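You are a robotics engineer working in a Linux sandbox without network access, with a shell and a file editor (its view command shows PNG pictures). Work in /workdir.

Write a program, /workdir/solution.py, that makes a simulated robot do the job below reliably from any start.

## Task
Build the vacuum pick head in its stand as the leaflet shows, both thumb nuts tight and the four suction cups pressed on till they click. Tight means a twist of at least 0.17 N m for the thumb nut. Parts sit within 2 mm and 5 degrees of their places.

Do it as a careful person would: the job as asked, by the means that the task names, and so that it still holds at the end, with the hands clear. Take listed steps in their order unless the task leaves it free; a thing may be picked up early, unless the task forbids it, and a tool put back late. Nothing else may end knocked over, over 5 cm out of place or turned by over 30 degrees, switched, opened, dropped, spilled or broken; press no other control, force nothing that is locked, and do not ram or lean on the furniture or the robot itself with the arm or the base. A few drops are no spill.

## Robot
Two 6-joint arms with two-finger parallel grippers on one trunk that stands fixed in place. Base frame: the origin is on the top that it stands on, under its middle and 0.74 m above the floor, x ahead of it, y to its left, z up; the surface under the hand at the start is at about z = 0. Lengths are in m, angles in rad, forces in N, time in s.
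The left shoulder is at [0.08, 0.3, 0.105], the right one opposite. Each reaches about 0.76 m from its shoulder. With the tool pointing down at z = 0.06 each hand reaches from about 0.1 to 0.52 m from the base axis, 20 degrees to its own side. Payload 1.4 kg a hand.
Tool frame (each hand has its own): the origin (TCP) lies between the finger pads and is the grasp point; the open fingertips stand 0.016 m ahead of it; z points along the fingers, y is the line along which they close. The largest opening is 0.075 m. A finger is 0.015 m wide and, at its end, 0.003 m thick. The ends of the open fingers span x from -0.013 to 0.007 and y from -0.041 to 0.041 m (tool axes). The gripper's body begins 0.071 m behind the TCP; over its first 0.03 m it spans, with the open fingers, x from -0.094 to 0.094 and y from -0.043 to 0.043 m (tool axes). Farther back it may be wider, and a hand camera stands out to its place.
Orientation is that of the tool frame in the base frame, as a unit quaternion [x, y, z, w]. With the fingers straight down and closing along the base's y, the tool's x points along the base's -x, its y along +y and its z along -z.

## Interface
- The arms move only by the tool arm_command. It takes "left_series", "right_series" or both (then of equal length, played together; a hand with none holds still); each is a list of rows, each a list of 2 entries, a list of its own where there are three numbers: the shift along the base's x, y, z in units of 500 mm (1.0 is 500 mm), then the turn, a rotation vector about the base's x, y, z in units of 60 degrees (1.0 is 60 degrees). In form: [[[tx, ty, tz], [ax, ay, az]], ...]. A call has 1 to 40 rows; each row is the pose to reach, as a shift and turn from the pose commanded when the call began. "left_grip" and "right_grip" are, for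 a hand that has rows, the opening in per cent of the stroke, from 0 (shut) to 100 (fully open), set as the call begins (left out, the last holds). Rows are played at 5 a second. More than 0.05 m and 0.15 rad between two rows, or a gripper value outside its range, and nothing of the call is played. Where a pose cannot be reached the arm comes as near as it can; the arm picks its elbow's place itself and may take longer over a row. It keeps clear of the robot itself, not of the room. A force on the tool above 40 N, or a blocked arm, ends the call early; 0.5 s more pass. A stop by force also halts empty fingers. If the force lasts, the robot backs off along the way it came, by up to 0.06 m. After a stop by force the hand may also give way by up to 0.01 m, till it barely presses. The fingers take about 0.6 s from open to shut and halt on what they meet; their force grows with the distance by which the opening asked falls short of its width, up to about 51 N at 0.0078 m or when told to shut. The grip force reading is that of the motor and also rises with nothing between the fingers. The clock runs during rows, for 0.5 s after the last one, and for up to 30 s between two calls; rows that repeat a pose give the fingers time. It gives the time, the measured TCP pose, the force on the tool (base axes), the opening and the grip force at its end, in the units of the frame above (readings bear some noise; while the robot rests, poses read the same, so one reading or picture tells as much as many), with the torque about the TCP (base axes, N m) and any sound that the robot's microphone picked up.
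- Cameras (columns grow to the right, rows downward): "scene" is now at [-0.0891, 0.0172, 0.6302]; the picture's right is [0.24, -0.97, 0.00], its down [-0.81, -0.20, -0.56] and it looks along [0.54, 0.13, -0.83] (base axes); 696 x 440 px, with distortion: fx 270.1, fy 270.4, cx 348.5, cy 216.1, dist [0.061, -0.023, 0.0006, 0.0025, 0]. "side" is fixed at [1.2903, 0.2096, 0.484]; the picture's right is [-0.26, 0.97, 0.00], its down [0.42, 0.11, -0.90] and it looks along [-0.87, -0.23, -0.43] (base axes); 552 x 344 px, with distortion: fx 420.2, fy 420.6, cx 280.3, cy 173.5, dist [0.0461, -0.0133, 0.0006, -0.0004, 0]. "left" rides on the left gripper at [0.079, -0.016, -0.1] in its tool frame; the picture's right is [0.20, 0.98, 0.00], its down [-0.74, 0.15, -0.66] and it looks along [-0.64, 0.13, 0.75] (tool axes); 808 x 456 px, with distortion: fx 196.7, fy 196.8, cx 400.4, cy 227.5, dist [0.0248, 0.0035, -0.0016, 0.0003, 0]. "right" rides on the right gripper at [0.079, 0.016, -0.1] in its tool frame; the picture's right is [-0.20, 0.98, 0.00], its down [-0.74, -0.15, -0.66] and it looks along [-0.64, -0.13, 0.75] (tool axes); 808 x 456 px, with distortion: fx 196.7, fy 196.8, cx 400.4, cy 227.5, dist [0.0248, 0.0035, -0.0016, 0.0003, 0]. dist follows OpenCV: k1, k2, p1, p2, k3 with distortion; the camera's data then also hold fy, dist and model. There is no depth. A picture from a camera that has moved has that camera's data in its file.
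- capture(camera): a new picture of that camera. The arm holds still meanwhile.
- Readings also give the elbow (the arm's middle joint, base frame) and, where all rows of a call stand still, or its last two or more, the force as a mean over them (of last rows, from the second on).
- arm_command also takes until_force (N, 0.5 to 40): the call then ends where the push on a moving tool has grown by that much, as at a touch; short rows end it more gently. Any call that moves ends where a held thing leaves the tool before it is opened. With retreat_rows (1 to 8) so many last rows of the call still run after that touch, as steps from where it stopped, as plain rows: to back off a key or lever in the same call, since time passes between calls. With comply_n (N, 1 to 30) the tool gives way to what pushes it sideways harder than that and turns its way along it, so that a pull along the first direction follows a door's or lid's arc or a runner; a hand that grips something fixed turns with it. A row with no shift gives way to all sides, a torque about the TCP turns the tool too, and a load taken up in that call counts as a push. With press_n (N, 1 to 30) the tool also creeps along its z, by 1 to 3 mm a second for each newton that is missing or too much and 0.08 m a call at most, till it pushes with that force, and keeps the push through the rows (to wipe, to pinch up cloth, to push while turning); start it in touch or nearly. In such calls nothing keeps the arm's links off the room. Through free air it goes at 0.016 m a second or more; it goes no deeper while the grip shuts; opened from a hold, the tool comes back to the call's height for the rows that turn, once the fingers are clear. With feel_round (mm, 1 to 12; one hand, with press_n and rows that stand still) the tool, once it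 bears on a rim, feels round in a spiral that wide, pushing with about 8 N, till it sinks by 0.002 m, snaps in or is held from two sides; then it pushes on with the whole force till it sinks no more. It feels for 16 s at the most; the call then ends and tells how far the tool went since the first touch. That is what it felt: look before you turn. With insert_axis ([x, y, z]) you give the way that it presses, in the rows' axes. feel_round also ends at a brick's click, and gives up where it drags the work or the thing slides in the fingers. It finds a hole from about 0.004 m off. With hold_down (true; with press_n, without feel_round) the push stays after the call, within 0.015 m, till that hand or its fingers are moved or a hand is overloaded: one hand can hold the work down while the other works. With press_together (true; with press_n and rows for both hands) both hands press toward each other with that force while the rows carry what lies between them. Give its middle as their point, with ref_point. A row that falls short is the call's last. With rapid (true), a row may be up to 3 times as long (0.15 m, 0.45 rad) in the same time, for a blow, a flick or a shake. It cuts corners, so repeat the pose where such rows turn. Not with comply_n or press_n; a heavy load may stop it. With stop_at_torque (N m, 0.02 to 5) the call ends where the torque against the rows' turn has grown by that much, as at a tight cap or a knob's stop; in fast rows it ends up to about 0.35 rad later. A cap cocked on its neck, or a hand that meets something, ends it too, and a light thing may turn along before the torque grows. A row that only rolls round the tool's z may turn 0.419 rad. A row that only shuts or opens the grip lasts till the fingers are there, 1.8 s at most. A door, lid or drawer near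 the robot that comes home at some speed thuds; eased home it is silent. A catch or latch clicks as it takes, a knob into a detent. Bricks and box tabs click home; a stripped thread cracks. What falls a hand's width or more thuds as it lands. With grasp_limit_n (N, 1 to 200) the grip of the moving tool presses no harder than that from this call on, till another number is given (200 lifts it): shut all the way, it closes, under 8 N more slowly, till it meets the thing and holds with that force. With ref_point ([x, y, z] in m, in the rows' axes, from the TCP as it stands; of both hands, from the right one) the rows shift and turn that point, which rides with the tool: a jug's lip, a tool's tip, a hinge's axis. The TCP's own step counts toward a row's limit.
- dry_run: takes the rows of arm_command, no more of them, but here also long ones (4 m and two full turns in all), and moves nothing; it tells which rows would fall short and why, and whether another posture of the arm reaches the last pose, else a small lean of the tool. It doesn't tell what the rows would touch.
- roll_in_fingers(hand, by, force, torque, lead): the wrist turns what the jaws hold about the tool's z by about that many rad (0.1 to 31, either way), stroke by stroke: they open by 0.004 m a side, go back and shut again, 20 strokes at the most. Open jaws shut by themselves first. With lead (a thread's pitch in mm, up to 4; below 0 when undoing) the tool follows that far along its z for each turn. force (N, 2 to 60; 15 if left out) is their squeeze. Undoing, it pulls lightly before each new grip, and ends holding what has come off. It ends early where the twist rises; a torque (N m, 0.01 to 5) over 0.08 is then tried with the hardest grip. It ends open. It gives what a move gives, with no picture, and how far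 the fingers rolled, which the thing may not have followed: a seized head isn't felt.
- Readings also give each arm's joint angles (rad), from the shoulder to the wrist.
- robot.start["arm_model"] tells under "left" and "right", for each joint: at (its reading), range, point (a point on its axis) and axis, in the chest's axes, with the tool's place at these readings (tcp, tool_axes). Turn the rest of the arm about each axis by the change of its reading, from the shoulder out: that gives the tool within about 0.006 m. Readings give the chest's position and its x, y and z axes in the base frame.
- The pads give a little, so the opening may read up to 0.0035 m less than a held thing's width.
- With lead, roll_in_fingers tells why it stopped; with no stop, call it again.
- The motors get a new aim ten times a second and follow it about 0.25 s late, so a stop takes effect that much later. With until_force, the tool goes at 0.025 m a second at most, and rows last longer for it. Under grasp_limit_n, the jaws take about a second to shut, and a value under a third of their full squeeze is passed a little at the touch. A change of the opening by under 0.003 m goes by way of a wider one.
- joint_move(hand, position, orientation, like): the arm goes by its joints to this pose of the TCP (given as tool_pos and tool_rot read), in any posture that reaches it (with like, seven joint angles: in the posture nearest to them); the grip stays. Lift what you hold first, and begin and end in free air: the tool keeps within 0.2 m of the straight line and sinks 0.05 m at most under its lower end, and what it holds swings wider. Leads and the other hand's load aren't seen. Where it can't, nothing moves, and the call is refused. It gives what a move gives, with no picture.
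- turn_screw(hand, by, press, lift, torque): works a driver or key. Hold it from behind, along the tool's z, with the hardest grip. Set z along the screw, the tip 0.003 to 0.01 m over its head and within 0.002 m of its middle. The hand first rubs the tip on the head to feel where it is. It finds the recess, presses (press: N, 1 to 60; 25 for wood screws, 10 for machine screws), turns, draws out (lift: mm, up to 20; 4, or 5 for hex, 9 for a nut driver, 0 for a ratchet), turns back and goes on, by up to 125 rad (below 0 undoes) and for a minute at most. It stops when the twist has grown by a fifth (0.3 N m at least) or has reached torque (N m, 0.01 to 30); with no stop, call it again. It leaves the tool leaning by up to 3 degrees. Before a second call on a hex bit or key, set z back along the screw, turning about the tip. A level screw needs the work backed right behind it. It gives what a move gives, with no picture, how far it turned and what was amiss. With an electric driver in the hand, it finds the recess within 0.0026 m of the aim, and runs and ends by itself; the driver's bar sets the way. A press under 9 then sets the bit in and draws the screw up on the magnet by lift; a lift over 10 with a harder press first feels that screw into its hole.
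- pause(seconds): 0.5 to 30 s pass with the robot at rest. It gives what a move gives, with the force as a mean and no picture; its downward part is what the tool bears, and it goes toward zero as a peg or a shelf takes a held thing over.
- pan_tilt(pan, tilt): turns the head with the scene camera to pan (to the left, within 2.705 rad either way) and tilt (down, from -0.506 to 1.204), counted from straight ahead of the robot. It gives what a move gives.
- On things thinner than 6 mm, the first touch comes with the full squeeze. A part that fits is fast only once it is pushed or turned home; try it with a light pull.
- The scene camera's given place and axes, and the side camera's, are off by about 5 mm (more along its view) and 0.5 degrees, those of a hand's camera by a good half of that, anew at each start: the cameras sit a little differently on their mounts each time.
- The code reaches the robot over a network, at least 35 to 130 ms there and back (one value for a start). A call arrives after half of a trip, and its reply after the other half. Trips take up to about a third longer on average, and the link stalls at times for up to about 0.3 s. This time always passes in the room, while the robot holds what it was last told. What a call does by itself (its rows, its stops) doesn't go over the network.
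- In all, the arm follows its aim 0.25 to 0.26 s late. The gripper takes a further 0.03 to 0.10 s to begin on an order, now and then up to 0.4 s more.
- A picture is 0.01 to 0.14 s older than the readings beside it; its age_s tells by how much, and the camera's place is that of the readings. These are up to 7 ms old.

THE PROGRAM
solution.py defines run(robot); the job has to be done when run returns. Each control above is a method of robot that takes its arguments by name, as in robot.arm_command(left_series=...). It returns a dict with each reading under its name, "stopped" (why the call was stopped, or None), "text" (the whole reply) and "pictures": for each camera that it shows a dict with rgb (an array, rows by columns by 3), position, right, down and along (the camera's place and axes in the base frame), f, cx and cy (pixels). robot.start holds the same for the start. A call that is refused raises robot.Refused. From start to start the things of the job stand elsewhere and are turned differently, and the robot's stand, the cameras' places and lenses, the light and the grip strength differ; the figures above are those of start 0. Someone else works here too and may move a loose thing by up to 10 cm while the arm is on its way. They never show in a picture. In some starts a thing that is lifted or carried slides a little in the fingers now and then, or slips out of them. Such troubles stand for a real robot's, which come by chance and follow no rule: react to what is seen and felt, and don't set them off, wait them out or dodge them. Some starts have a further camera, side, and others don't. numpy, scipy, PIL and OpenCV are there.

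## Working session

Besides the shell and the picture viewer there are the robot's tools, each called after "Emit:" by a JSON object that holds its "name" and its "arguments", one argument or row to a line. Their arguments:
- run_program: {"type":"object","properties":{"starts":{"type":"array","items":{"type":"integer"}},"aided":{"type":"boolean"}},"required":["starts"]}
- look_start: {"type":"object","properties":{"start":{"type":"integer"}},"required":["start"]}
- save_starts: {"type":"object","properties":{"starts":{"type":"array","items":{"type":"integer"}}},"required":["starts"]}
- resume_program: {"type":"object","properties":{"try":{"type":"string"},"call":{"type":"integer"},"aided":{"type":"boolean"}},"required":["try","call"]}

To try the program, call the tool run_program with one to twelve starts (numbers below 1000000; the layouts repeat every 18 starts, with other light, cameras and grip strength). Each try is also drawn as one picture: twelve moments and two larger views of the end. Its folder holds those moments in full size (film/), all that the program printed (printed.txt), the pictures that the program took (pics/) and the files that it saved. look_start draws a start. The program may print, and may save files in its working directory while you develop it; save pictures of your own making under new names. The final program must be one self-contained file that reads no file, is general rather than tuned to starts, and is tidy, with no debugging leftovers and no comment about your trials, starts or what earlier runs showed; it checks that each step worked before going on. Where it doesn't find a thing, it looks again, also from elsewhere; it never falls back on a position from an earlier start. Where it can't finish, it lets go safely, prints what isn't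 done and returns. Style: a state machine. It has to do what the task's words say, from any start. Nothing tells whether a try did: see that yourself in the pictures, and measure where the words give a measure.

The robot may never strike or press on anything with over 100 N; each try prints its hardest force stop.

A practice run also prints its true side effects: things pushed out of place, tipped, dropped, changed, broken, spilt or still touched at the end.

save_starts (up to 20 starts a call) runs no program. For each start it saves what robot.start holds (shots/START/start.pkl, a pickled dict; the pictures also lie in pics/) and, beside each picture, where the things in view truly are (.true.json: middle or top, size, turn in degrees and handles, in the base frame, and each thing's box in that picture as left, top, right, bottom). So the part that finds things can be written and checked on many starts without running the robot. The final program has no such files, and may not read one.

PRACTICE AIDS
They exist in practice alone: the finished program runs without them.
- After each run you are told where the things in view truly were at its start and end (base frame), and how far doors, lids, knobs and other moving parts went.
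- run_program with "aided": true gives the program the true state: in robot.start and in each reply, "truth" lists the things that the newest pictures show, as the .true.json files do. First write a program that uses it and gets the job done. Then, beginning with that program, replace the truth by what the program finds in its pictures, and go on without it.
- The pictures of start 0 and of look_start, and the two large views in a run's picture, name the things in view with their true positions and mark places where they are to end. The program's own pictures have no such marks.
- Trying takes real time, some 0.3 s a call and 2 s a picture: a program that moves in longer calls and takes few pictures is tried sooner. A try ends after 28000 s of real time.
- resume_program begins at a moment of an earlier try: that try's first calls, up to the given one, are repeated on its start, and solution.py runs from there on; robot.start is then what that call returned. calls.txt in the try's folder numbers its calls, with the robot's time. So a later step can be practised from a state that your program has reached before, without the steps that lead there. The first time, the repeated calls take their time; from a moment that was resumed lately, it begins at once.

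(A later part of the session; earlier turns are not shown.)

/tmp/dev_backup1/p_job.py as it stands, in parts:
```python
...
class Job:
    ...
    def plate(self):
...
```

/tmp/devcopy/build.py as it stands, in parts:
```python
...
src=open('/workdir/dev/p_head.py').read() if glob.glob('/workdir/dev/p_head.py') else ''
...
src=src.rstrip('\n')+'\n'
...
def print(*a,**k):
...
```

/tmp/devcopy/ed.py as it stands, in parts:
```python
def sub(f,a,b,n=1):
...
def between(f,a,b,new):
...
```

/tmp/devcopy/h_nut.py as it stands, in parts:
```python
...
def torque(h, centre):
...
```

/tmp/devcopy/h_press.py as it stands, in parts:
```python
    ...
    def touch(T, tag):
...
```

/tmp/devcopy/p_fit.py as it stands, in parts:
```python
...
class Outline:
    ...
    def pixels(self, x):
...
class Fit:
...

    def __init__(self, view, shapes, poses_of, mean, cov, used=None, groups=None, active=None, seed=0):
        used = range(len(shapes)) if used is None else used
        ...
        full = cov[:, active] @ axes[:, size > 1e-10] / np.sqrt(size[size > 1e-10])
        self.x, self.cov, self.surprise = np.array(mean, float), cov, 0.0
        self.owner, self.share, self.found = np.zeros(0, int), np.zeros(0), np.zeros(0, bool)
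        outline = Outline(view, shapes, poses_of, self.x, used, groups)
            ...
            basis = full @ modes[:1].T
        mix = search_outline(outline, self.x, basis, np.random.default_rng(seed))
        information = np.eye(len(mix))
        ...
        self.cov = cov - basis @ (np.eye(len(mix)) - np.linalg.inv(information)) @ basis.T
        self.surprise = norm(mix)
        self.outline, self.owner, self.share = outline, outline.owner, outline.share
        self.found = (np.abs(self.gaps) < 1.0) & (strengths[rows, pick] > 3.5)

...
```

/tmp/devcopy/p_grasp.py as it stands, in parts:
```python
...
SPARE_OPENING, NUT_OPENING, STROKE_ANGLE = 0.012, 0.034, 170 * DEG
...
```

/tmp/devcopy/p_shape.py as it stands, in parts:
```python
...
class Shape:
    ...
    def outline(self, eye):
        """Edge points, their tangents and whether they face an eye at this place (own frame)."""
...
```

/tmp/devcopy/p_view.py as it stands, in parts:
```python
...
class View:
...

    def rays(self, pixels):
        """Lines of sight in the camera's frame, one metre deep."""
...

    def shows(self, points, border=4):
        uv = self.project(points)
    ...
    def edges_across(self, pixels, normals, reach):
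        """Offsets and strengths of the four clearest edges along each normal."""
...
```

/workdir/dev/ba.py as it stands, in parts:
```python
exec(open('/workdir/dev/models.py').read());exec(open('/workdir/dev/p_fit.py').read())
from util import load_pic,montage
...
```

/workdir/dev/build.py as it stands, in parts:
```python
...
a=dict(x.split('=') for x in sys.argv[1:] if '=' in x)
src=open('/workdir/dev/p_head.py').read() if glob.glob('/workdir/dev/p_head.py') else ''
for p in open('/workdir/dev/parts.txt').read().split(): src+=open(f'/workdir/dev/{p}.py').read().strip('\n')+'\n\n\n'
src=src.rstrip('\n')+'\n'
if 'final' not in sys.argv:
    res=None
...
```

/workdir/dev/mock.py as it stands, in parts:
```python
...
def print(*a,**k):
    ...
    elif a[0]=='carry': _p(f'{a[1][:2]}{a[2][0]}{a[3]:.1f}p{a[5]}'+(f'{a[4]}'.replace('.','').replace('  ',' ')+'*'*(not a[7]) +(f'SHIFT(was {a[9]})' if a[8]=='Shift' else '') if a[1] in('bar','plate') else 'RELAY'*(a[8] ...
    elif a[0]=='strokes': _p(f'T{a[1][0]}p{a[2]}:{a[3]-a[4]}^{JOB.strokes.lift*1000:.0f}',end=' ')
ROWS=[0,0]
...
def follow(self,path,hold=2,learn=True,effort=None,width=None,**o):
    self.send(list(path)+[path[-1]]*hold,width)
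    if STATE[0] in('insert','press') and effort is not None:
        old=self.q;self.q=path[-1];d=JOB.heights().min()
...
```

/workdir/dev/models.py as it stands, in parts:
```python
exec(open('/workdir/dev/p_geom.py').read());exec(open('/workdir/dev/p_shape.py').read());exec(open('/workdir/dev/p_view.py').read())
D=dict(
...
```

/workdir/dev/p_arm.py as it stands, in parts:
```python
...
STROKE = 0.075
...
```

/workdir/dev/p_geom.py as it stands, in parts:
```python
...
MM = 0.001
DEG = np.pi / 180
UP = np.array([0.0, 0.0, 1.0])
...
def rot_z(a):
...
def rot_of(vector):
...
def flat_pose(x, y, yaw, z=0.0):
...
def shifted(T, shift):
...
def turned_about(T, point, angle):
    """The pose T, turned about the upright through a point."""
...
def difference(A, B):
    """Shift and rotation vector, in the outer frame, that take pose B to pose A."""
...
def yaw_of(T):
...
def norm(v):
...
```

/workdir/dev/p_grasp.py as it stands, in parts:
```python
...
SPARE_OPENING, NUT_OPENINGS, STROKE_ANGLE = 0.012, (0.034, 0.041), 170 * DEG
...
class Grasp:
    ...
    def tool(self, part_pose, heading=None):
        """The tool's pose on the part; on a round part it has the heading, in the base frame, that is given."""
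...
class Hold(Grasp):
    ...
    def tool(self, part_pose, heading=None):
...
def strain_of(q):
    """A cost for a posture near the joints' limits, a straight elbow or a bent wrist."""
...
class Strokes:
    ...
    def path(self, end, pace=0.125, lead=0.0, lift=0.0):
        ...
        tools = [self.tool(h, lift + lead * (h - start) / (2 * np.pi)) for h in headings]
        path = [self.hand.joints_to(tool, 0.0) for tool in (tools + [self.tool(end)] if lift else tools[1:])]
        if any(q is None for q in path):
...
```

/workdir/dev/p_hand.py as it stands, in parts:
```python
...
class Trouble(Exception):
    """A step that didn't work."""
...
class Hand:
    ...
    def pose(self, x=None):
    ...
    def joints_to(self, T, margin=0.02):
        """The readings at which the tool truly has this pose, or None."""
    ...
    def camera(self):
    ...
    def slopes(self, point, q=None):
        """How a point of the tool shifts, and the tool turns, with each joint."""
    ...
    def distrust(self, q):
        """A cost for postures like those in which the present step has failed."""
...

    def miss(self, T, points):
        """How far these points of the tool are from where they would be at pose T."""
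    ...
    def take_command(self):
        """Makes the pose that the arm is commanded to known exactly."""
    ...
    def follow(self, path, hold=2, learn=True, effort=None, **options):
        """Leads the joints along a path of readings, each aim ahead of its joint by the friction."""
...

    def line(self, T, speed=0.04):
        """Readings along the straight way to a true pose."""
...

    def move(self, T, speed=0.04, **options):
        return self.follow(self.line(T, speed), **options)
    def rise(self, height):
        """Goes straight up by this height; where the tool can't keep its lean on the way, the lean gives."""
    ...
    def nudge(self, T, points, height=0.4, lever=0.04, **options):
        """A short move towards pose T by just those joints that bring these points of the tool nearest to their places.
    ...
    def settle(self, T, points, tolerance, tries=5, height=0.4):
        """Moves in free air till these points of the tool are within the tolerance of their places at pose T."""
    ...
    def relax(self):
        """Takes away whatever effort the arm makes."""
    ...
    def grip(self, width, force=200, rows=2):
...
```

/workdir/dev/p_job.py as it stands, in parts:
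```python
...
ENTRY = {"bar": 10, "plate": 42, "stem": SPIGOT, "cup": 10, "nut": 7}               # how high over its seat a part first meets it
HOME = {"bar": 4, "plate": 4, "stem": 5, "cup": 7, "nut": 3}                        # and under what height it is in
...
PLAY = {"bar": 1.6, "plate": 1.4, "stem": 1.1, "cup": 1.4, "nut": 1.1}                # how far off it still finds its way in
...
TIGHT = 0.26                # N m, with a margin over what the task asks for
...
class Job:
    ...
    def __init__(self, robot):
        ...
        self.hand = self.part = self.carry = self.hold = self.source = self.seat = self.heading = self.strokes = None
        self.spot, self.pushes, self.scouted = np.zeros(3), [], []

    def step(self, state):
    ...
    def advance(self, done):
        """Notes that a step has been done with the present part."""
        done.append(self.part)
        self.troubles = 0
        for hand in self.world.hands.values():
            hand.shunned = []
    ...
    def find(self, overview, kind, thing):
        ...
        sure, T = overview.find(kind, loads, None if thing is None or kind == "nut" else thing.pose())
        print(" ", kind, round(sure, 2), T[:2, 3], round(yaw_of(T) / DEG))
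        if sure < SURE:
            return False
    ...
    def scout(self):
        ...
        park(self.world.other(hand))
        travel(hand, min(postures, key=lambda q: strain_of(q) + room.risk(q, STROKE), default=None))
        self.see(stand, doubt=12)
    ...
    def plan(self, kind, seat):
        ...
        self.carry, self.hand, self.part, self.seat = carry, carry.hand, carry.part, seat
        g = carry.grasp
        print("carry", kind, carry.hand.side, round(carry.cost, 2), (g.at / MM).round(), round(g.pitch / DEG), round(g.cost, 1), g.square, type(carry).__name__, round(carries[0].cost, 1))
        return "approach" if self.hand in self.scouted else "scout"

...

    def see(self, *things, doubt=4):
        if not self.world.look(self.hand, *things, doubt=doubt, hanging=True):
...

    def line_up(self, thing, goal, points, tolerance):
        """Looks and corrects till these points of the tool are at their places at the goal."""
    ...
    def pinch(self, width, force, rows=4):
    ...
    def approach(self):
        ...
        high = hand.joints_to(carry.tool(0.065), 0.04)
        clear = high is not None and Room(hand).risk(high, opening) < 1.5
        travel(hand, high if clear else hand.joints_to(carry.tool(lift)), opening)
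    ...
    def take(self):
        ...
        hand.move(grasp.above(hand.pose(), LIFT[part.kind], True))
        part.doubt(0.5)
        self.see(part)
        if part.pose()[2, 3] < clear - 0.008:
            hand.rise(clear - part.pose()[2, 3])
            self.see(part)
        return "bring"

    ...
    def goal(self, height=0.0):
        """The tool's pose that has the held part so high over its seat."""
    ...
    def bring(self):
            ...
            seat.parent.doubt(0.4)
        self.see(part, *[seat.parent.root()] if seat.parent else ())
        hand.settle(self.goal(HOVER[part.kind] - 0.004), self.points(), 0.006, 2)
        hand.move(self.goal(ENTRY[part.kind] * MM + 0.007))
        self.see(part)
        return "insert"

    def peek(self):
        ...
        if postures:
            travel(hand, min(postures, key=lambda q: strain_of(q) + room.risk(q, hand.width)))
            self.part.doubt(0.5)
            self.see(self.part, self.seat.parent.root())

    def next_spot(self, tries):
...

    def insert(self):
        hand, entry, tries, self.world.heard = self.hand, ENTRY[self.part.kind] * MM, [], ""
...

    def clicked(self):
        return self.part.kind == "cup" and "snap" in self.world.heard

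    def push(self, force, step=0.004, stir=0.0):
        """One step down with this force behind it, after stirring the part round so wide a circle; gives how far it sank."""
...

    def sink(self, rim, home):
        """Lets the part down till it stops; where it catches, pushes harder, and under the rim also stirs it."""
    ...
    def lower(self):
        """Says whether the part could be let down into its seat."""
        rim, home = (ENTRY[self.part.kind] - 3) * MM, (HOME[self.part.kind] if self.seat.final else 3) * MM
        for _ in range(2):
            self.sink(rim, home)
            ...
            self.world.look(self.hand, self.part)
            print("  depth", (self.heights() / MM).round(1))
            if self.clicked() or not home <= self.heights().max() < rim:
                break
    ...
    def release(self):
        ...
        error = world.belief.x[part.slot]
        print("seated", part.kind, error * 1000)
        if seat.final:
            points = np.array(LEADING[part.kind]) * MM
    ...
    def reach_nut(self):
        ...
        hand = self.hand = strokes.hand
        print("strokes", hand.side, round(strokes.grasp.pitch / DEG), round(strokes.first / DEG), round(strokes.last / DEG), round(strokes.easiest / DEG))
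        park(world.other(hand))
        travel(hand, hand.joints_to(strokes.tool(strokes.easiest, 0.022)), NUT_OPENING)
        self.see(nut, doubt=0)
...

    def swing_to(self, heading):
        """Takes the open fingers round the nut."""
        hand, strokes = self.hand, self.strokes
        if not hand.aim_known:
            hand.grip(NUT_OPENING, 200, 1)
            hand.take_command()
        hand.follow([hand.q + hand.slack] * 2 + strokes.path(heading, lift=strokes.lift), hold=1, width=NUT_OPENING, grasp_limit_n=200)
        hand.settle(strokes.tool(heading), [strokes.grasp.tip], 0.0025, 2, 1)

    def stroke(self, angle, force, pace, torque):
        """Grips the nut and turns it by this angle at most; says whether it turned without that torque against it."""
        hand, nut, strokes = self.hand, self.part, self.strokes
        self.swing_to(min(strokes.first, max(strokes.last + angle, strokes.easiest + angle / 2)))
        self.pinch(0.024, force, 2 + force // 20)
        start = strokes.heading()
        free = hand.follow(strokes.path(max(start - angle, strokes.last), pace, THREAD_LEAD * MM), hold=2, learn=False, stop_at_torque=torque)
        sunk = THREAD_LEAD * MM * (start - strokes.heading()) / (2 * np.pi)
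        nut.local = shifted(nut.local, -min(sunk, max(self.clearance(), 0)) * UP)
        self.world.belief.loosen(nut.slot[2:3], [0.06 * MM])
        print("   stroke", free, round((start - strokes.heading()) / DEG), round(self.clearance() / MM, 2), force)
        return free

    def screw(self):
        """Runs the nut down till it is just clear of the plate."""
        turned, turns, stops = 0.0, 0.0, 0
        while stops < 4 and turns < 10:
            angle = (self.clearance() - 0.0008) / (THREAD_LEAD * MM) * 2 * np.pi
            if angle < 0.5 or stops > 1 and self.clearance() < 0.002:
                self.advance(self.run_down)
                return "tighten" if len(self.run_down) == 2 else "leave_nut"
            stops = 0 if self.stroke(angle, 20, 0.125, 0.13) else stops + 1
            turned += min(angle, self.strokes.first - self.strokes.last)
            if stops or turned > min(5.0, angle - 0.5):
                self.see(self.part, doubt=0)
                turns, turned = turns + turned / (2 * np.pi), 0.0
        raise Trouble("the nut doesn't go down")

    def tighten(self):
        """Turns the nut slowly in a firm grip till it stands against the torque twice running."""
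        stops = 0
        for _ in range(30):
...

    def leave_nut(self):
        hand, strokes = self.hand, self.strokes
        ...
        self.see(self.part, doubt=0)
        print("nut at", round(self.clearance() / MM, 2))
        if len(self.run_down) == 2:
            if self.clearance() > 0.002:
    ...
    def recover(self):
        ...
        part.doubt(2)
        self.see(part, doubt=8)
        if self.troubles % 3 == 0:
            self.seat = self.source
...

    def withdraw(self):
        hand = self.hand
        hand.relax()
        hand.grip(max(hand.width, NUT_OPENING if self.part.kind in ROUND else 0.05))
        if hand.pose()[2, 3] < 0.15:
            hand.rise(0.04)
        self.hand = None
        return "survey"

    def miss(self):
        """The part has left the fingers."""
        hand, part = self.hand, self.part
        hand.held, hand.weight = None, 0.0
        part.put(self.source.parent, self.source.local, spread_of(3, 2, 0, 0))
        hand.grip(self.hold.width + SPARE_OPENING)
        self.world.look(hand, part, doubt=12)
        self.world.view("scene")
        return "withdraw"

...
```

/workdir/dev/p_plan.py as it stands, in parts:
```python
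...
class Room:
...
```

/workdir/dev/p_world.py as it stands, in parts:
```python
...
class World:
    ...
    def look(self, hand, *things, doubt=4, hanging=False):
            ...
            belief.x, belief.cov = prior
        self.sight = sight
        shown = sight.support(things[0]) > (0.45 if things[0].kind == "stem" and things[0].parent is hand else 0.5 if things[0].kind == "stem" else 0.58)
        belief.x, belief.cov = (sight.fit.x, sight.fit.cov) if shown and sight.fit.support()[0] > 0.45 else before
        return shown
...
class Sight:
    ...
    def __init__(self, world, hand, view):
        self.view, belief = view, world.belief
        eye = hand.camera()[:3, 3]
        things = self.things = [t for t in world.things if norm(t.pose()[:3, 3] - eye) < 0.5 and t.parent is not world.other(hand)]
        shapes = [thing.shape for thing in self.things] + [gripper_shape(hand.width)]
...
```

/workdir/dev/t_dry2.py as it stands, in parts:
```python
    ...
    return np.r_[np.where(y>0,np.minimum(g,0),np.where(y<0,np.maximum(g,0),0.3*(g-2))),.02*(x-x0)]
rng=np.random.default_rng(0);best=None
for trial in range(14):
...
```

```bash
cd /workdir/dev; cat > /tmp/e2.py <<'EOF'
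import sys; sys.path.insert(0,'/workdir/dev')
from ed import *
f='p_job.py'
sub(f,'''        self.spot, self.pushes, self.scouted = np.zeros(3), [], []
''','''        self.spot, self.pushes, self.scouted, self.unseen, self.lowest = np.zeros(3), [], [], 0, np.inf
''')
sub(f,'''        self.troubles = 0
        for hand in self.world.hands.values():''','''        self.troubles, self.lowest = 0, np.inf
        for hand in self.world.hands.values():''')
sub(f,'''        print(" ", kind, round(sure, 2), T[:2, 3], round(yaw_of(T) / DEG))
''','''        print(" ", kind, round(sure, 2), T[:2, 3], round(yaw_of(T) / DEG))  # dev
''')
sub(f,'''key=lambda q: strain_of(q) + room.risk(q, STROKE), default=None))''','''key=lambda q: strain_of(q) + room.risk(q, STROKE) + hand.distrust(q), default=None))''')
sub(f,'''        g = carry.grasp
''','''        g = carry.grasp  # dev
''')
sub(f,'''type(carry).__name__, round(carries[0].cost, 1))
''','''type(carry).__name__, round(carries[0].cost, 1))  # dev
''')
between(f,'''    def see(self, *things, doubt=4):''','''    def line_up(''','''    def see(self, *things, doubt=4, hanging=False):
        shown = self.world.look(self.hand, *things, doubt=doubt, hanging=hanging)
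        self.unseen = 0 if shown else self.unseen + 1
        if not shown:
            raise Trouble(f"the {things[0].kind} isn't where it was thought to be")

''')
sub(f,'''Room(hand).risk(high, opening) < 1.5''','''Room(hand).risk(high, opening) + hand.distrust(high) < 1.5''')
sub(f,'''        part.doubt(0.5)
        self.see(part)
        if part.pose()[2, 3] < clear - 0.008:
            hand.rise(clear - part.pose()[2, 3])
            self.see(part)
''','''        part.doubt(0.5)
        self.see(part, hanging=True)
        if part.pose()[2, 3] < clear - 0.008:
            hand.rise(clear - part.pose()[2, 3])
            self.see(part, hanging=True)
''')
sub(f,'''        self.see(part, *[seat.parent.root()] if seat.parent else ())
''','''        self.see(part, *[seat.parent.root()] if seat.parent else (), hanging=True)
''')
sub(f,'''        hand.move(self.goal(ENTRY[part.kind] * MM + 0.007))
        self.see(part)
''','''        hand.move(self.goal(ENTRY[part.kind] * MM + 0.007))
        self.see(part, hanging=True)
''')
sub(f,'''            travel(hand, min(postures, key=lambda q: strain_of(q) + room.risk(q, hand.width)))
            self.part.doubt(0.5)
            self.see(self.part, self.seat.parent.root())
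''','''            travel(hand, min(postures, key=lambda q: strain_of(q) + room.risk(q, hand.width) + hand.distrust(q)))
            self.part.doubt(0.5)
            self.see(self.part, self.seat.parent.root(), hanging=True)
''')
between(f,'''    def insert(self):''','''    def clicked(self):''','''    def home(self):
        """The height under which the part is in its seat."""
        return (HOME[self.part.kind] if self.seat.final else 3) * MM

    def insert(self):
        hand, entry, tries, self.world.heard = self.hand, ENTRY[self.part.kind] * MM, [], ""
        for _ in range(8):
            if not tries or self.heights().max() > self.home():
                hand.nudge(self.goal(entry + 0.004), self.points())
                self.line_up(self.part, lambda: self.goal(entry + 0.003), self.points(), 0.9 * PLAY[self.part.kind] * MM)
            self.pushes = []
            if self.lower():
                return "press" if self.part.kind == "cup" and self.seat.final else "release"
            lowest = min(height for height, _ in self.pushes)
            tries.append([q for height, q in self.pushes if height < lowest + 0.002])
            hand.move(self.goal(entry + 0.007))
            self.part.doubt(0.7)
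            self.see(self.part, hanging=True)
            self.spot = self.next_spot(tries)
            print("  spot", (self.spot / MM).round(1))  # dev
        raise Trouble(f"the {self.part.kind} doesn't go into its seat")

''')
between(f,'''    def push(self, force''','''    def sink(self''','''    def stirring(self, height, radius):
        """Readings that take the part once round a circle at this height; a long part is also swivelled."""
        swivel = radius / 0.12 * (self.part.kind not in ROUND)
        return [turned_about(shifted(self.goal(height), radius * rot_z(a)[:, 0]), self.seat.pose()[:3, 3], swivel * np.sin(2 * a))
                for a in np.linspace(0, 2 * np.pi, 13) if radius]

    def push(self, force, step=0.004, stir=0.0):
        """One step down with this force behind it, after stirring the part round so wide a circle; gives how far it sank."""
        hand, before = self.hand, self.heights().mean()
        if force:
            path = hand.readings(self.stirring(before - 0.002, stir) + [self.goal(before - step)])
            hand.follow(path, hold=1, learn=False, effort=-force * hand.slopes(self.points().mean(0))[2])
        else:
            hand.nudge(self.goal(before - step), self.points(), height=0.6, learn=False)
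        self.pushes.append((self.heights().mean(), hand.q + hand.slack))
        print("   push", force, stir, (self.heights() / MM).round(1))  # dev
        return before - self.heights().mean()

''')
sub(f,'''"""Readings that take the part once''','''"""Poses that take the part once''')
sub(f,'''        rim, home = (ENTRY[self.part.kind] - 3) * MM, (HOME[self.part.kind] if self.seat.final else 3) * MM
''','''        rim, home = (ENTRY[self.part.kind] - 3) * MM, self.home()
''')
sub(f,'''            print("  depth", (self.heights() / MM).round(1))
''','''            print("  depth", (self.heights() / MM).round(1))  # dev
''')
sub(f,'''        print("seated", part.kind, error * 1000)
''','''        print("seated", part.kind, error * 1000)  # dev
''')
sub(f,'''round(strokes.last / DEG), round(strokes.easiest / DEG))
''','''round(strokes.last / DEG), round(strokes.easiest / DEG), strokes.opening)  # dev
''')
sub(f,'''strokes.tool(strokes.easiest, 0.022)), NUT_OPENING)''','''strokes.tool(strokes.easiest, 0.022)), strokes.opening)''')
between(f,'''    def swing_to(self''','''    def leave_nut(self''','''    def swing_to(self, heading):
        """Takes the open fingers round the nut; where they end too low, they are centred before they rise past its head."""
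        hand, strokes, tip = self.hand, self.strokes, [self.strokes.grasp.tip]
        if not hand.aim_known:
            hand.grip(strokes.opening, 200, 1)
            hand.take_command()
        hand.follow([hand.q + hand.slack] * 2 + strokes.path(heading, lift=strokes.lift), hold=1, width=strokes.opening, grasp_limit_n=200)
        height = hand.miss(strokes.tool(heading), tip)[0, 2]
        if height < -0.002:
            hand.settle(strokes.tool(heading, height), tip, 0.0035, 2, 0.6)
        hand.settle(strokes.tool(heading), tip, 0.0025, 2, 1)

    def stroke(self, angle, force, pace, torque):
        """Grips the nut and turns it by this angle at most; gives how far, and whether it met that torque."""
        hand, nut, strokes = self.hand, self.part, self.strokes
        heading = min(strokes.first, max(strokes.last + angle, strokes.easiest + angle / 2))
        self.swing_to(heading)
        if not hand.settle(strokes.tool(heading), [strokes.grasp.tip], 0.0045, 2, 1):
            raise Trouble("the fingers don't come round the nut")
        self.pinch(0.024, force, 2 + force // 20)
        start = strokes.heading()
        free = hand.follow(strokes.path(max(start - angle, strokes.last), pace, THREAD_LEAD * MM), hold=2, learn=False, stop_at_torque=torque)
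        turned = start - strokes.heading()
        nut.local = shifted(nut.local, -min(THREAD_LEAD * MM * turned / (2 * np.pi), max(self.clearance(), 0)) * UP)
        self.world.belief.loosen(nut.slot[2:3], [0.06 * MM])
        print("   stroke", free, round(turned / DEG), round(self.clearance() / MM, 2), force)  # dev
        return turned, not free

    def screw(self):
        """Runs the nut down till it is just clear of the plate."""
        in_all, unwatched, stops = 0.0, 0.0, 0
        while stops < 4 and in_all < 20 * np.pi:
            angle = (self.clearance() - 0.0008) / (THREAD_LEAD * MM) * 2 * np.pi
            if angle < 0.5 or stops > 1 and self.clearance() < 0.002:
                self.advance(self.run_down)
                return "tighten" if len(self.run_down) == 2 else "leave_nut"
            turned, stopped = self.stroke(angle, 20, 0.125, 0.13)
            in_all, unwatched, stops = in_all + max(turned, 0.3), unwatched + turned, (stops + 1) * stopped
            if stopped or unwatched > min(5.0, angle - 0.6):
                self.see(self.part, doubt=0)
                unwatched = 0.0
                if self.clearance() < self.lowest - 0.001:
                    self.lowest, self.troubles = self.clearance(), self.troubles * (self.lowest == np.inf)
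        raise Trouble("the nut doesn't go down")

    def tighten(self):
        """Turns the nut slowly in a firm grip till, in a fresh grip too, it stands against the torque."""
        stops = 0
        for _ in range(30):
            turned, stopped = self.stroke(60 * DEG, 42, 0.035, TIGHT)
            stops = (stops + 1) * stopped
            if stops > (1 if turned < 9 * DEG else 3):
                return "leave_nut"
        raise Trouble("the nut doesn't get tight")

''')
sub(f,'''        print("nut at", round(self.clearance() / MM, 2))
''','''        print("nut at", round(self.clearance() / MM, 2))  # dev
''')
sub(f,'''        self.see(part, doubt=8)
''','''        self.see(part, doubt=8, hanging=True)
''')
between(f,'''    def withdraw(self''','''    def miss(self''','''    def withdraw(self):
        """Gets the empty hand clear; a nut that is missed on the stand again and again is then sought on the table."""
        hand, part = self.hand, self.part
        hand.relax()
        hand.grip(max(hand.width, NUT_OPENINGS[0] if part.kind in ROUND else 0.05))
        if hand.pose()[2, 3] < 0.15:
            hand.rise(0.04)
        if part.kind == "nut" and self.unseen > 2 and part not in self.run_down:
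            part.put(None, flat_pose(*part.pose()[:2, 3], 0), spread_of(4, 0, 0, 0))
            self.seated = [other for other in self.seated if other is not part]
        self.hand = None
        return "survey"

''')
sub(f,'''        self.world.view("scene")
''','''        self.world.view("scene")  # dev
''')
# readings helper
f='p_hand.py'
between(f,'''    def line(self, T''','''    def move(self''','''    def readings(self, poses):
        path = [self.joints_to(T, 0.0) for T in poses]
        if any(q is None for q in path):
            raise Trouble("a pose is out of reach")
        return path

    def line(self, T, speed=0.04):
        """Readings along the straight way to a true pose."""
        start = self.pose()
        way = difference(T, start)
        shares = np.linspace(0, 1, int(max(norm(way[:3]) / (0.2 * speed), norm(way[3:]) / 0.1)) + 2)[1:]
        return self.readings(pose(rot_of(t * way[3:]) @ start[:3, :3], start[:3, 3] + t * way[:3]) for t in shares)

''')
between('p_grasp.py','''        path = [self.hand.joints_to(tool, 0.0) for tool in (tools''',None,'''        return self.hand.readings(tools + [self.tool(end)] if lift else tools[1:])
''')
f='p_world.py'
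sub(f,'''        self.sight = sight
        shown = sight.support(things[0]) > (0.45 if things[0].kind == "stem" and things[0].parent is hand else 0.5 if things[0].kind == "stem" else 0.58)
''','''        self.sight = sight  # dev
        shown = sight.support(things[0]) > (0.58 if things[0].kind != "stem" else 0.45 if things[0].parent is hand else 0.5)
''')
sub(f,'''        self.view, belief = view, world.belief
        eye = hand.camera()[:3, 3]
''','''        self.view = view  # dev
        belief, eye = world.belief, hand.camera()[:3, 3]
''')
f='p_fit.py'
sub(f,'''        self.x, self.cov, self.surprise = np.array(mean, float), cov, 0.0
''','''        self.x, self.cov = np.array(mean, float), cov
        self.surprise = 0.0  # dev
''')
sub(f,'''        self.surprise = norm(mix)
        self.outline, self.owner, self.share = outline, outline.owner, outline.share
''','''        self.surprise, self.outline = norm(mix), outline  # dev
        self.owner, self.share = outline.owner, outline.share
''')
sub('build.py','''if 'final' not in sys.argv:''','''if 'final' in sys.argv: src=''.join(l for l in src.splitlines(True) if not l.rstrip().endswith('# dev'))
if 'final' not in sys.argv:''')
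EOF
python3 /tmp/e2.py; grep -n "self.pixels\|self.gaps\b\|self.weights\|\.rays(" p_*.py t_*.py lib.py | cut -c1-140; sed -n 40,95p p_geom.py; cat p_shape.py
```

```text
p_fit.py:44:        at = self.pixels(x)
p_fit.py:45:        return np.stack([(self.pixels(x + 1e-4 * b) - at) * 1e4 for b in basis.T], -1)
p_fit.py:103:            self.pixels = outline.pixels(self.x)
p_fit.py:104:            offsets, strengths = view.edges_across(self.pixels, outline.normals, reach + 0.5)
p_fit.py:112:                self.gaps, self.weights = gaps[rows, pick], weights[rows, pick] * outline.share / 0.7 ** 2
p_fit.py:113:                information = np.eye(len(mix)) + (slopes.T * self.weights) @ slopes
p_fit.py:114:                mix = mix + np.linalg.solve(information, slopes.T @ (self.weights * self.gaps) - mix)
p_fit.py:119:        self.found = (np.abs(self.gaps) < 1.0) & (strengths[rows, pick] > 3.5)
p_plan.py:50:        tips, rest, own, free = self.gaps(q, width, sway=sway)
p_plan.py:57:        ends = np.array([self.gaps(q, width, load) - 0.002 for q in (start, goal)])
p_plan.py:66:                if (self.gaps(q, width, load) < needed).any():
p_survey.py:72:        self.colours, self.pixels = colour_maps(view), {}
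p_survey.py:75:        if height not in self.pixels:
p_survey.py:78:            self.pixels[height] = np.where(points[..., 2:] > 0.05, self.view.project(points), -9).astype(np.float32)
p_survey.py:79:        return cv2.remap(self.colours[colour], self.pixels[height], None, cv2.INTER_LINEAR)

def pose(R=None, p=(0, 0, 0)):
    T = np.eye(4)
    if R is not None:
        T[:3, :3] = R
    T[:3, 3] = p
    return T


def flat_pose(x, y, yaw, z=0.0):
    return pose(rot_z(yaw), (x, y, z))


def small_pose(twist):
    """Pose of a shift (first three numbers) and a rotation vector (last three)."""
    return pose(rot_of(twist[3:]), twist[:3])


def inverse(T):
    return pose(T[:3, :3].T, -T[:3, :3].T @ T[:3, 3])


def apply(T, points):
    return np.asarray(points, float) @ T[:3, :3].T + T[:3, 3]


def shifted(T, shift):
    return pose(T[:3, :3], T[:3, 3] + shift)


def turned_about(T, point, angle):
    """The pose T, turned about the upright through a point."""
    return pose(rot_z(angle) @ T[:3, :3], point + rot_z(angle) @ (T[:3, 3] - point))


def difference(A, B):
    """Shift and rotation vector, in the outer frame, that take pose B to pose A."""
    return np.r_[A[:3, 3] - B[:3, 3], vector_of(A[:3, :3] @ B[:3, :3].T)]


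def yaw_of(T):
    return np.arctan2(T[1, 0], T[0, 0])


def tilt_of(T):
    return np.arccos(np.clip(T[2, 2], -1, 1))


def wrap(angle, period=2 * np.pi):
    return (angle + period / 2) % period - period / 2


def norm(v):
    return float(np.linalg.norm(v))


# ---------------------------------------------------------------- shapes

class Shape:
    """A rigid thing made of boxes and turned bodies; its sizes are given in millimetres."""

    def __init__(self, spacing=3.0):
        self.spacing = spacing * MM
        self.boxes, self.cylinders, self.cones, self.hulls = [], [], [], []
        self.samples = []           # point, tangent, the normals of the two faces that meet there, and whether it is rounded
        self.table = None

    def line(self, a, b, normal=UP, other=UP):
        a, b = np.array(a, float) * MM, np.array(b, float) * MM
        n = max(1, int(norm(b - a) / self.spacing - 0.27))
        for t in (np.arange(n) + 1) / (n + 1):
            self.samples.append(np.r_[a + t * (b - a), (b - a) / norm(b - a), normal, other, 0])
        return self

    def box(self, lo, hi, edges="top side foot"):
        lo, hi = np.array(lo, float), np.array(hi, float)
        self.boxes.append((lo * MM, hi * MM))
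        axes = np.eye(3)
        for k in range(3):
            i, j = (k + 1) % 3, (k + 2) % 3
            for si in (-1, 1):
                for sj in (-1, 1):
                    a = lo.copy()
                    a[i], a[j] = (hi if si > 0 else lo)[i], (hi if sj > 0 else lo)[j]
                    b = a.copy()
                    b[k] = hi[k]
                    if ("side" if k == 2 else "top" if a[2] == hi[2] else "foot") in edges:
                        self.line(a, b, si * axes[i], sj * axes[j])
        return self

    def hull(self, points):
        """A convex body that only serves to hide other things."""
        self.hulls.append(np.unique(ConvexHull(np.array(points) * MM).equations.round(6), axis=0))
        return self

    def ring(self, x, y, z, r, faces=((0, 1), (0, 1)), rounded=False):
        """A level circle; faces holds the (outward, upward) normals of the surfaces that meet in it.

        A rounded one shows only where it is the thing's silhouette."""
        n = max(12, int(2 * np.pi * r * MM / self.spacing * 1.5 + 0.27))
        for a in 2 * np.pi * (np.arange(n) + 0.5) / n:
            out = np.array([np.cos(a), np.sin(a), 0])
            self.samples.append(np.r_[(np.array([x, y, z]) + r * out) * MM, np.cross(UP, out),
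                                      faces[0][0] * out + faces[0][1] * UP, faces[1][0] * out + faces[1][1] * UP, rounded])
        return self

    def turned(self, x, y, z0, z1, r0, r1=None, rims="top foot"):
        r1 = r0 if r1 is None else r1
        self.cylinders.append(np.array([x, y, z0, z1, min(r0, r1)]) * MM)
        n = max(1, int((z1 - z0) * MM / self.spacing * 1.5 - 0.27))
        for t in (np.arange(n) + 1) / (n + 1):
            self.cones.append([x * MM, y * MM, (z0 + t * (z1 - z0)) * MM, (r0 + t * (r1 - r0)) * MM,
                               (r1 - r0) / (z1 - z0)])
        wall = (z1 - z0, r0 - r1)
        if "top" in rims:
            self.ring(x, y, z1, r1, (wall, (0, 1)))
        if "foot" in rims:
            self.ring(x, y, z0, r0, (wall, (0, -1)))
        return self

    def outline(self, eye):
        """Edge points, their tangents and whether they face an eye at this place (own frame)."""
        if self.table is None:
            self.table = np.array(self.samples).reshape(-1, 13), np.array(self.cones).reshape(-1, 5)
        samples, cones = self.table
        sight = eye - samples[:, :3]
        points, tangents = [samples[:, :3]], [samples[:, 3:6]]
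        first, second = (sight * samples[:, 6:9]).sum(1) > 0, (sight * samples[:, 9:12]).sum(1) > 0
        facing = [np.where(samples[:, 12] > 0, first ^ second, first | second)]
        x, y, z, r, slope = cones.T
        cosine = (r + (eye[2] - z) * slope) / np.maximum(np.hypot(eye[0] - x, eye[1] - y), 1e-6)
        for side in (-1, 1):
            a = np.arctan2(eye[1] - y, eye[0] - x) + side * np.arccos(np.clip(cosine, -1, 1))
            points.append(np.c_[x + r * np.cos(a), y + r * np.sin(a), z])
            tangents.append(np.c_[slope * np.cos(a), slope * np.sin(a), np.ones(len(a))])
            facing.append(np.abs(cosine) < 0.95)
        return np.vstack(points), np.vstack(tangents), np.concatenate(facing)

    def hides(self, eye, points, grow):
        """Which points this shape, grown by so much, hides from the eye (own frame)."""
        d = points - eye
        d = np.where(np.abs(d) < 1e-9, 1e-9, d)
        hidden = np.zeros(len(points), bool)
        for lo, hi in self.boxes:
            a, b = (lo - grow - eye) / d, (hi + grow - eye) / d
            hidden |= np.maximum(np.minimum(a, b).max(1), 0) < np.minimum(np.maximum(a, b).min(1), 1)
        for planes in self.hulls:
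            rate = d @ planes[:, :3].T
            at = (grow - planes[:, :3] @ eye - planes[:, 3]) / np.where(np.abs(rate) < 1e-9, 1e-9, rate)
            hidden |= np.where(rate < 0, at, 0).max(1) < np.where(rate < 0, 1, np.minimum(at, 1)).min(1)
        flat = (d[:, :2] ** 2).sum(1)
        for x, y, z0, z1, r in self.cylinders:
            o = eye[:2] - (x, y)
            middle = -(d[:, :2] @ o) / flat
            half = np.sqrt(np.maximum(middle ** 2 - (o @ o - (r + grow) ** 2) / flat, 0))
            a, b = (z0 - grow - eye[2]) / d[:, 2], (z1 + grow - eye[2]) / d[:, 2]
            enter = np.maximum(np.maximum(middle - half, np.minimum(a, b)), 0)
            hidden |= enter < np.minimum(np.minimum(middle + half, np.maximum(a, b)), 1)
        return hidden

    def gaps(self, balls):
        """How far each ball (own frame) stays from this shape."""
        gaps = np.full(len(balls), np.inf)
        for lo, hi in self.boxes:
            out = np.maximum(lo - balls[:, :3], balls[:, :3] - hi)
            gaps = np.minimum(gaps, np.linalg.norm(np.maximum(out, 0), axis=1) + np.minimum(out.max(1), 0))
        for x, y, z0, z1, r in self.cylinders:
            radial, axial = np.hypot(balls[:, 0] - x, balls[:, 1] - y) - r, np.maximum(z0 - balls[:, 2], balls[:, 2] - z1)
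            gaps = np.minimum(gaps, np.hypot(np.maximum(radial, 0), np.maximum(axial, 0)) + np.minimum(np.maximum(radial, axial), 0))
        return gaps - balls[:, 3]
```

```bash
cd /workdir/dev; cat > /tmp/e3.py <<'EOF'
import sys; sys.path.insert(0,'/workdir/dev')
from ed import *
sub('p_job.py','''self.clearance(), self.troubles * (self.lowest == np.inf)''','''self.clearance(), 0''')
between('p_view.py','''    def rays(self''','''    def shows(self''','')
f='p_fit.py'
sub(f,'''            self.pixels = outline.pixels(self.x)
            offsets, strengths = view.edges_across(self.pixels, outline.normals, reach + 0.5)
''','''            offsets, strengths = view.edges_across(outline.pixels(self.x), outline.normals, reach + 0.5)
''')
sub(f,'''                self.gaps, self.weights = gaps[rows, pick], weights[rows, pick] * outline.share / 0.7 ** 2
                information = np.eye(len(mix)) + (slopes.T * self.weights) @ slopes
                mix = mix + np.linalg.solve(information, slopes.T @ (self.weights * self.gaps) - mix)
''','''                gaps, weights = gaps[rows, pick], weights[rows, pick] * outline.share / 0.7 ** 2
                information = np.eye(len(mix)) + (slopes.T * weights) @ slopes
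                mix = mix + np.linalg.solve(information, slopes.T @ (weights * gaps) - mix)
''')
sub(f,'(np.abs(self.gaps) < 1.0)','(np.abs(gaps) < 1.0)')
sub(f,'active=None, seed=0):','active=None):')
sub(f,'np.random.default_rng(seed)','np.random.default_rng(0)')
sub('mock.py',"if STATE[0] in('insert','press') and effort is not None:","if STATE[0] in('insert','press'):")
sub('mock.py',"^{JOB.strokes.lift*1000:.0f}","^{JOB.strokes.lift*1000:.0f}w{JOB.strokes.opening*1000:.0f}")
EOF
python3 /tmp/e3.py; cat > p_head.py <<'EOF'
"""Builds the vacuum pick head in its stand: bar, four stems, keeper plate, two thumb nuts and four suction cups.

The head's camera finds the things. From then on every picture of a hand's camera is fitted with the outlines of
the things near it, which corrects one common belief about their places and about the errors of the soft arms.
The state machine in Job carries each part to its seat by that belief, and checks each step by sight and by touch.
"""
EOF
python3 build.py; (OMP_NUM_THREADS=1 timeout 560 python3 mock.py 0 2 10 9 > /tmp/m1 2>&1 &  OMP_NUM_THREADS=1 timeout 560 python3 mock.py 1 6 11 7 > /tmp/m2 2>&1; wait); cat /tmp/m1 /tmp/m2
```

```text
2328 lines
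0: bal13.0p62[30 4 5]* bal13.0p62[30 4 5]* stl2.5p45 stl2.4p45 stl2.2p40 stl2.2p35 pll7.3p50[25 1 0]* nul2.1p25 Tlp20:160^3w41 nul4.1p45 Tlp45:30^10w34 Tlp20:160^3w41 cul2.8p50 cul2.5p45 cul2.4p40 cul2.4p35 END finish cpu68 move1153 looks158
2: bal4.7p50[0 0 5] bal4.7p50[0 0 5] stl1.7p20 stl2.0p35 stl2.0p35 stl1.9p25 pll6.4p56[20 0 3] nul1.9p10 Tlp10:170^3w34 nul4.4p-20 Tlp10:170^3w34 Tlp10:170^3w34 cul1.7p15 cul1.8p15 cul1.8p10 cul1.6p10 END finish cpu51 move884 looks156
10: bar8.4p62[40 0 5] bar8.4p62[40 0 5] stl2.8p45 stl2.8p45 stl2.6p45 stl2.4p40 stl2.2p30 pll9.6p50[92 0 3]*SHIFT(was inf) pll4.5p53[20 0 3] nul2.1p30 Tlp20:160^3w41 nul4.0p45 Tlp45:30^10w34 Tlp20:160^3w41 cul2.8p50 cul2.6p45 cul2.4p40 cul2.2p35 END finish cpu59 move1183 looks163
9: bal1.2p10[0 0 5] bal1.2p10[0 0 5] str1.9p25 str1.9p25 str1.9p25 str1.8p15 str1.6p15 pll1.8p10[0 0 3] nur1.8p10 Tlp5:170^3w41 nur7.2p-25 Tlp5:170^3w34 Tlp5:170^3w41 cur2.1p25 cur2.1p20 cur2.1p15 cur1.9p10 END finish cpu120 move973 looks156
1: bar8.0p59[40 0 5] bar8.0p59[40 0 5] stl2.6p45 stl2.6p45 stl2.3p45 stl2.2p40 stl2.6p35 pll10.9p53[92 0 3]*SHIFT(was inf) pll6.0p53[55 0 3] nul2.1p25 Tlp20:160^3w41 nul4.2p45 Tlp45:30^10w34 Tlp20:160^3w41 cul2.9p50 cul2.6p45 cul2.5p40 cul2.1p35 END finish cpu82 move1186 looks163
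6: bar9.9p65[40 0 5] bar9.9p65[40 0 5] stl2.5p50 stl2.5p50 stl2.4p45 stl2.2p40 stl2.1p35 pll5.6p53[44 0 3] nul2.2p25 Tlp20:160^3w41 nul4.1p45 Tlp45:30^10w34 Tlp20:160^3w41 cul2.8p50 cul2.6p45 cul2.5p40 cul2.7p35 END finish cpu64 move1174 looks159
11: bal10.9p56[20 -4 5]* bal10.9p56[20 -4 5]* stl2.2p35 stl2.1p35 stl2.1p30 stl2.6p20 pll3.5p50[20 0 3] nul1.9p10 Tlp10:170^3w34 nul3.0p40 Tlp35:90^7w34 Tlp10:170^3w34 cul2.4p35 cul2.2p30 cul2.1p25 cul1.8p20 END finish cpu59 move928 looks156
7: bal4.7p25[20 4 5]* bal4.7p25[20 4 5]* stl1.7p30 stl1.8p25 stl1.8p20 stl1.6p15 pll2.5p35[0 0 3] nul5.0p-15 Tlp5:170^3w34 nul5.7p-10 Tlp5:170^3w41 Tlp5:170^3w34 cul1.5p10 cul1.7p10 cul1.6p10 cul2.5p30 END finish cpu103 move918 looks155
```

```bash
cd /workdir/dev; mkdir -p old/v27; cp p_*.py old/v27/; python3 build.py; df -h /workdir | tail -1; du -sh /workdir/runs
```

```text
2328 lines
/dev/vda        252G  5.3G   76G   7% /
3.5G	/workdir/runs
```

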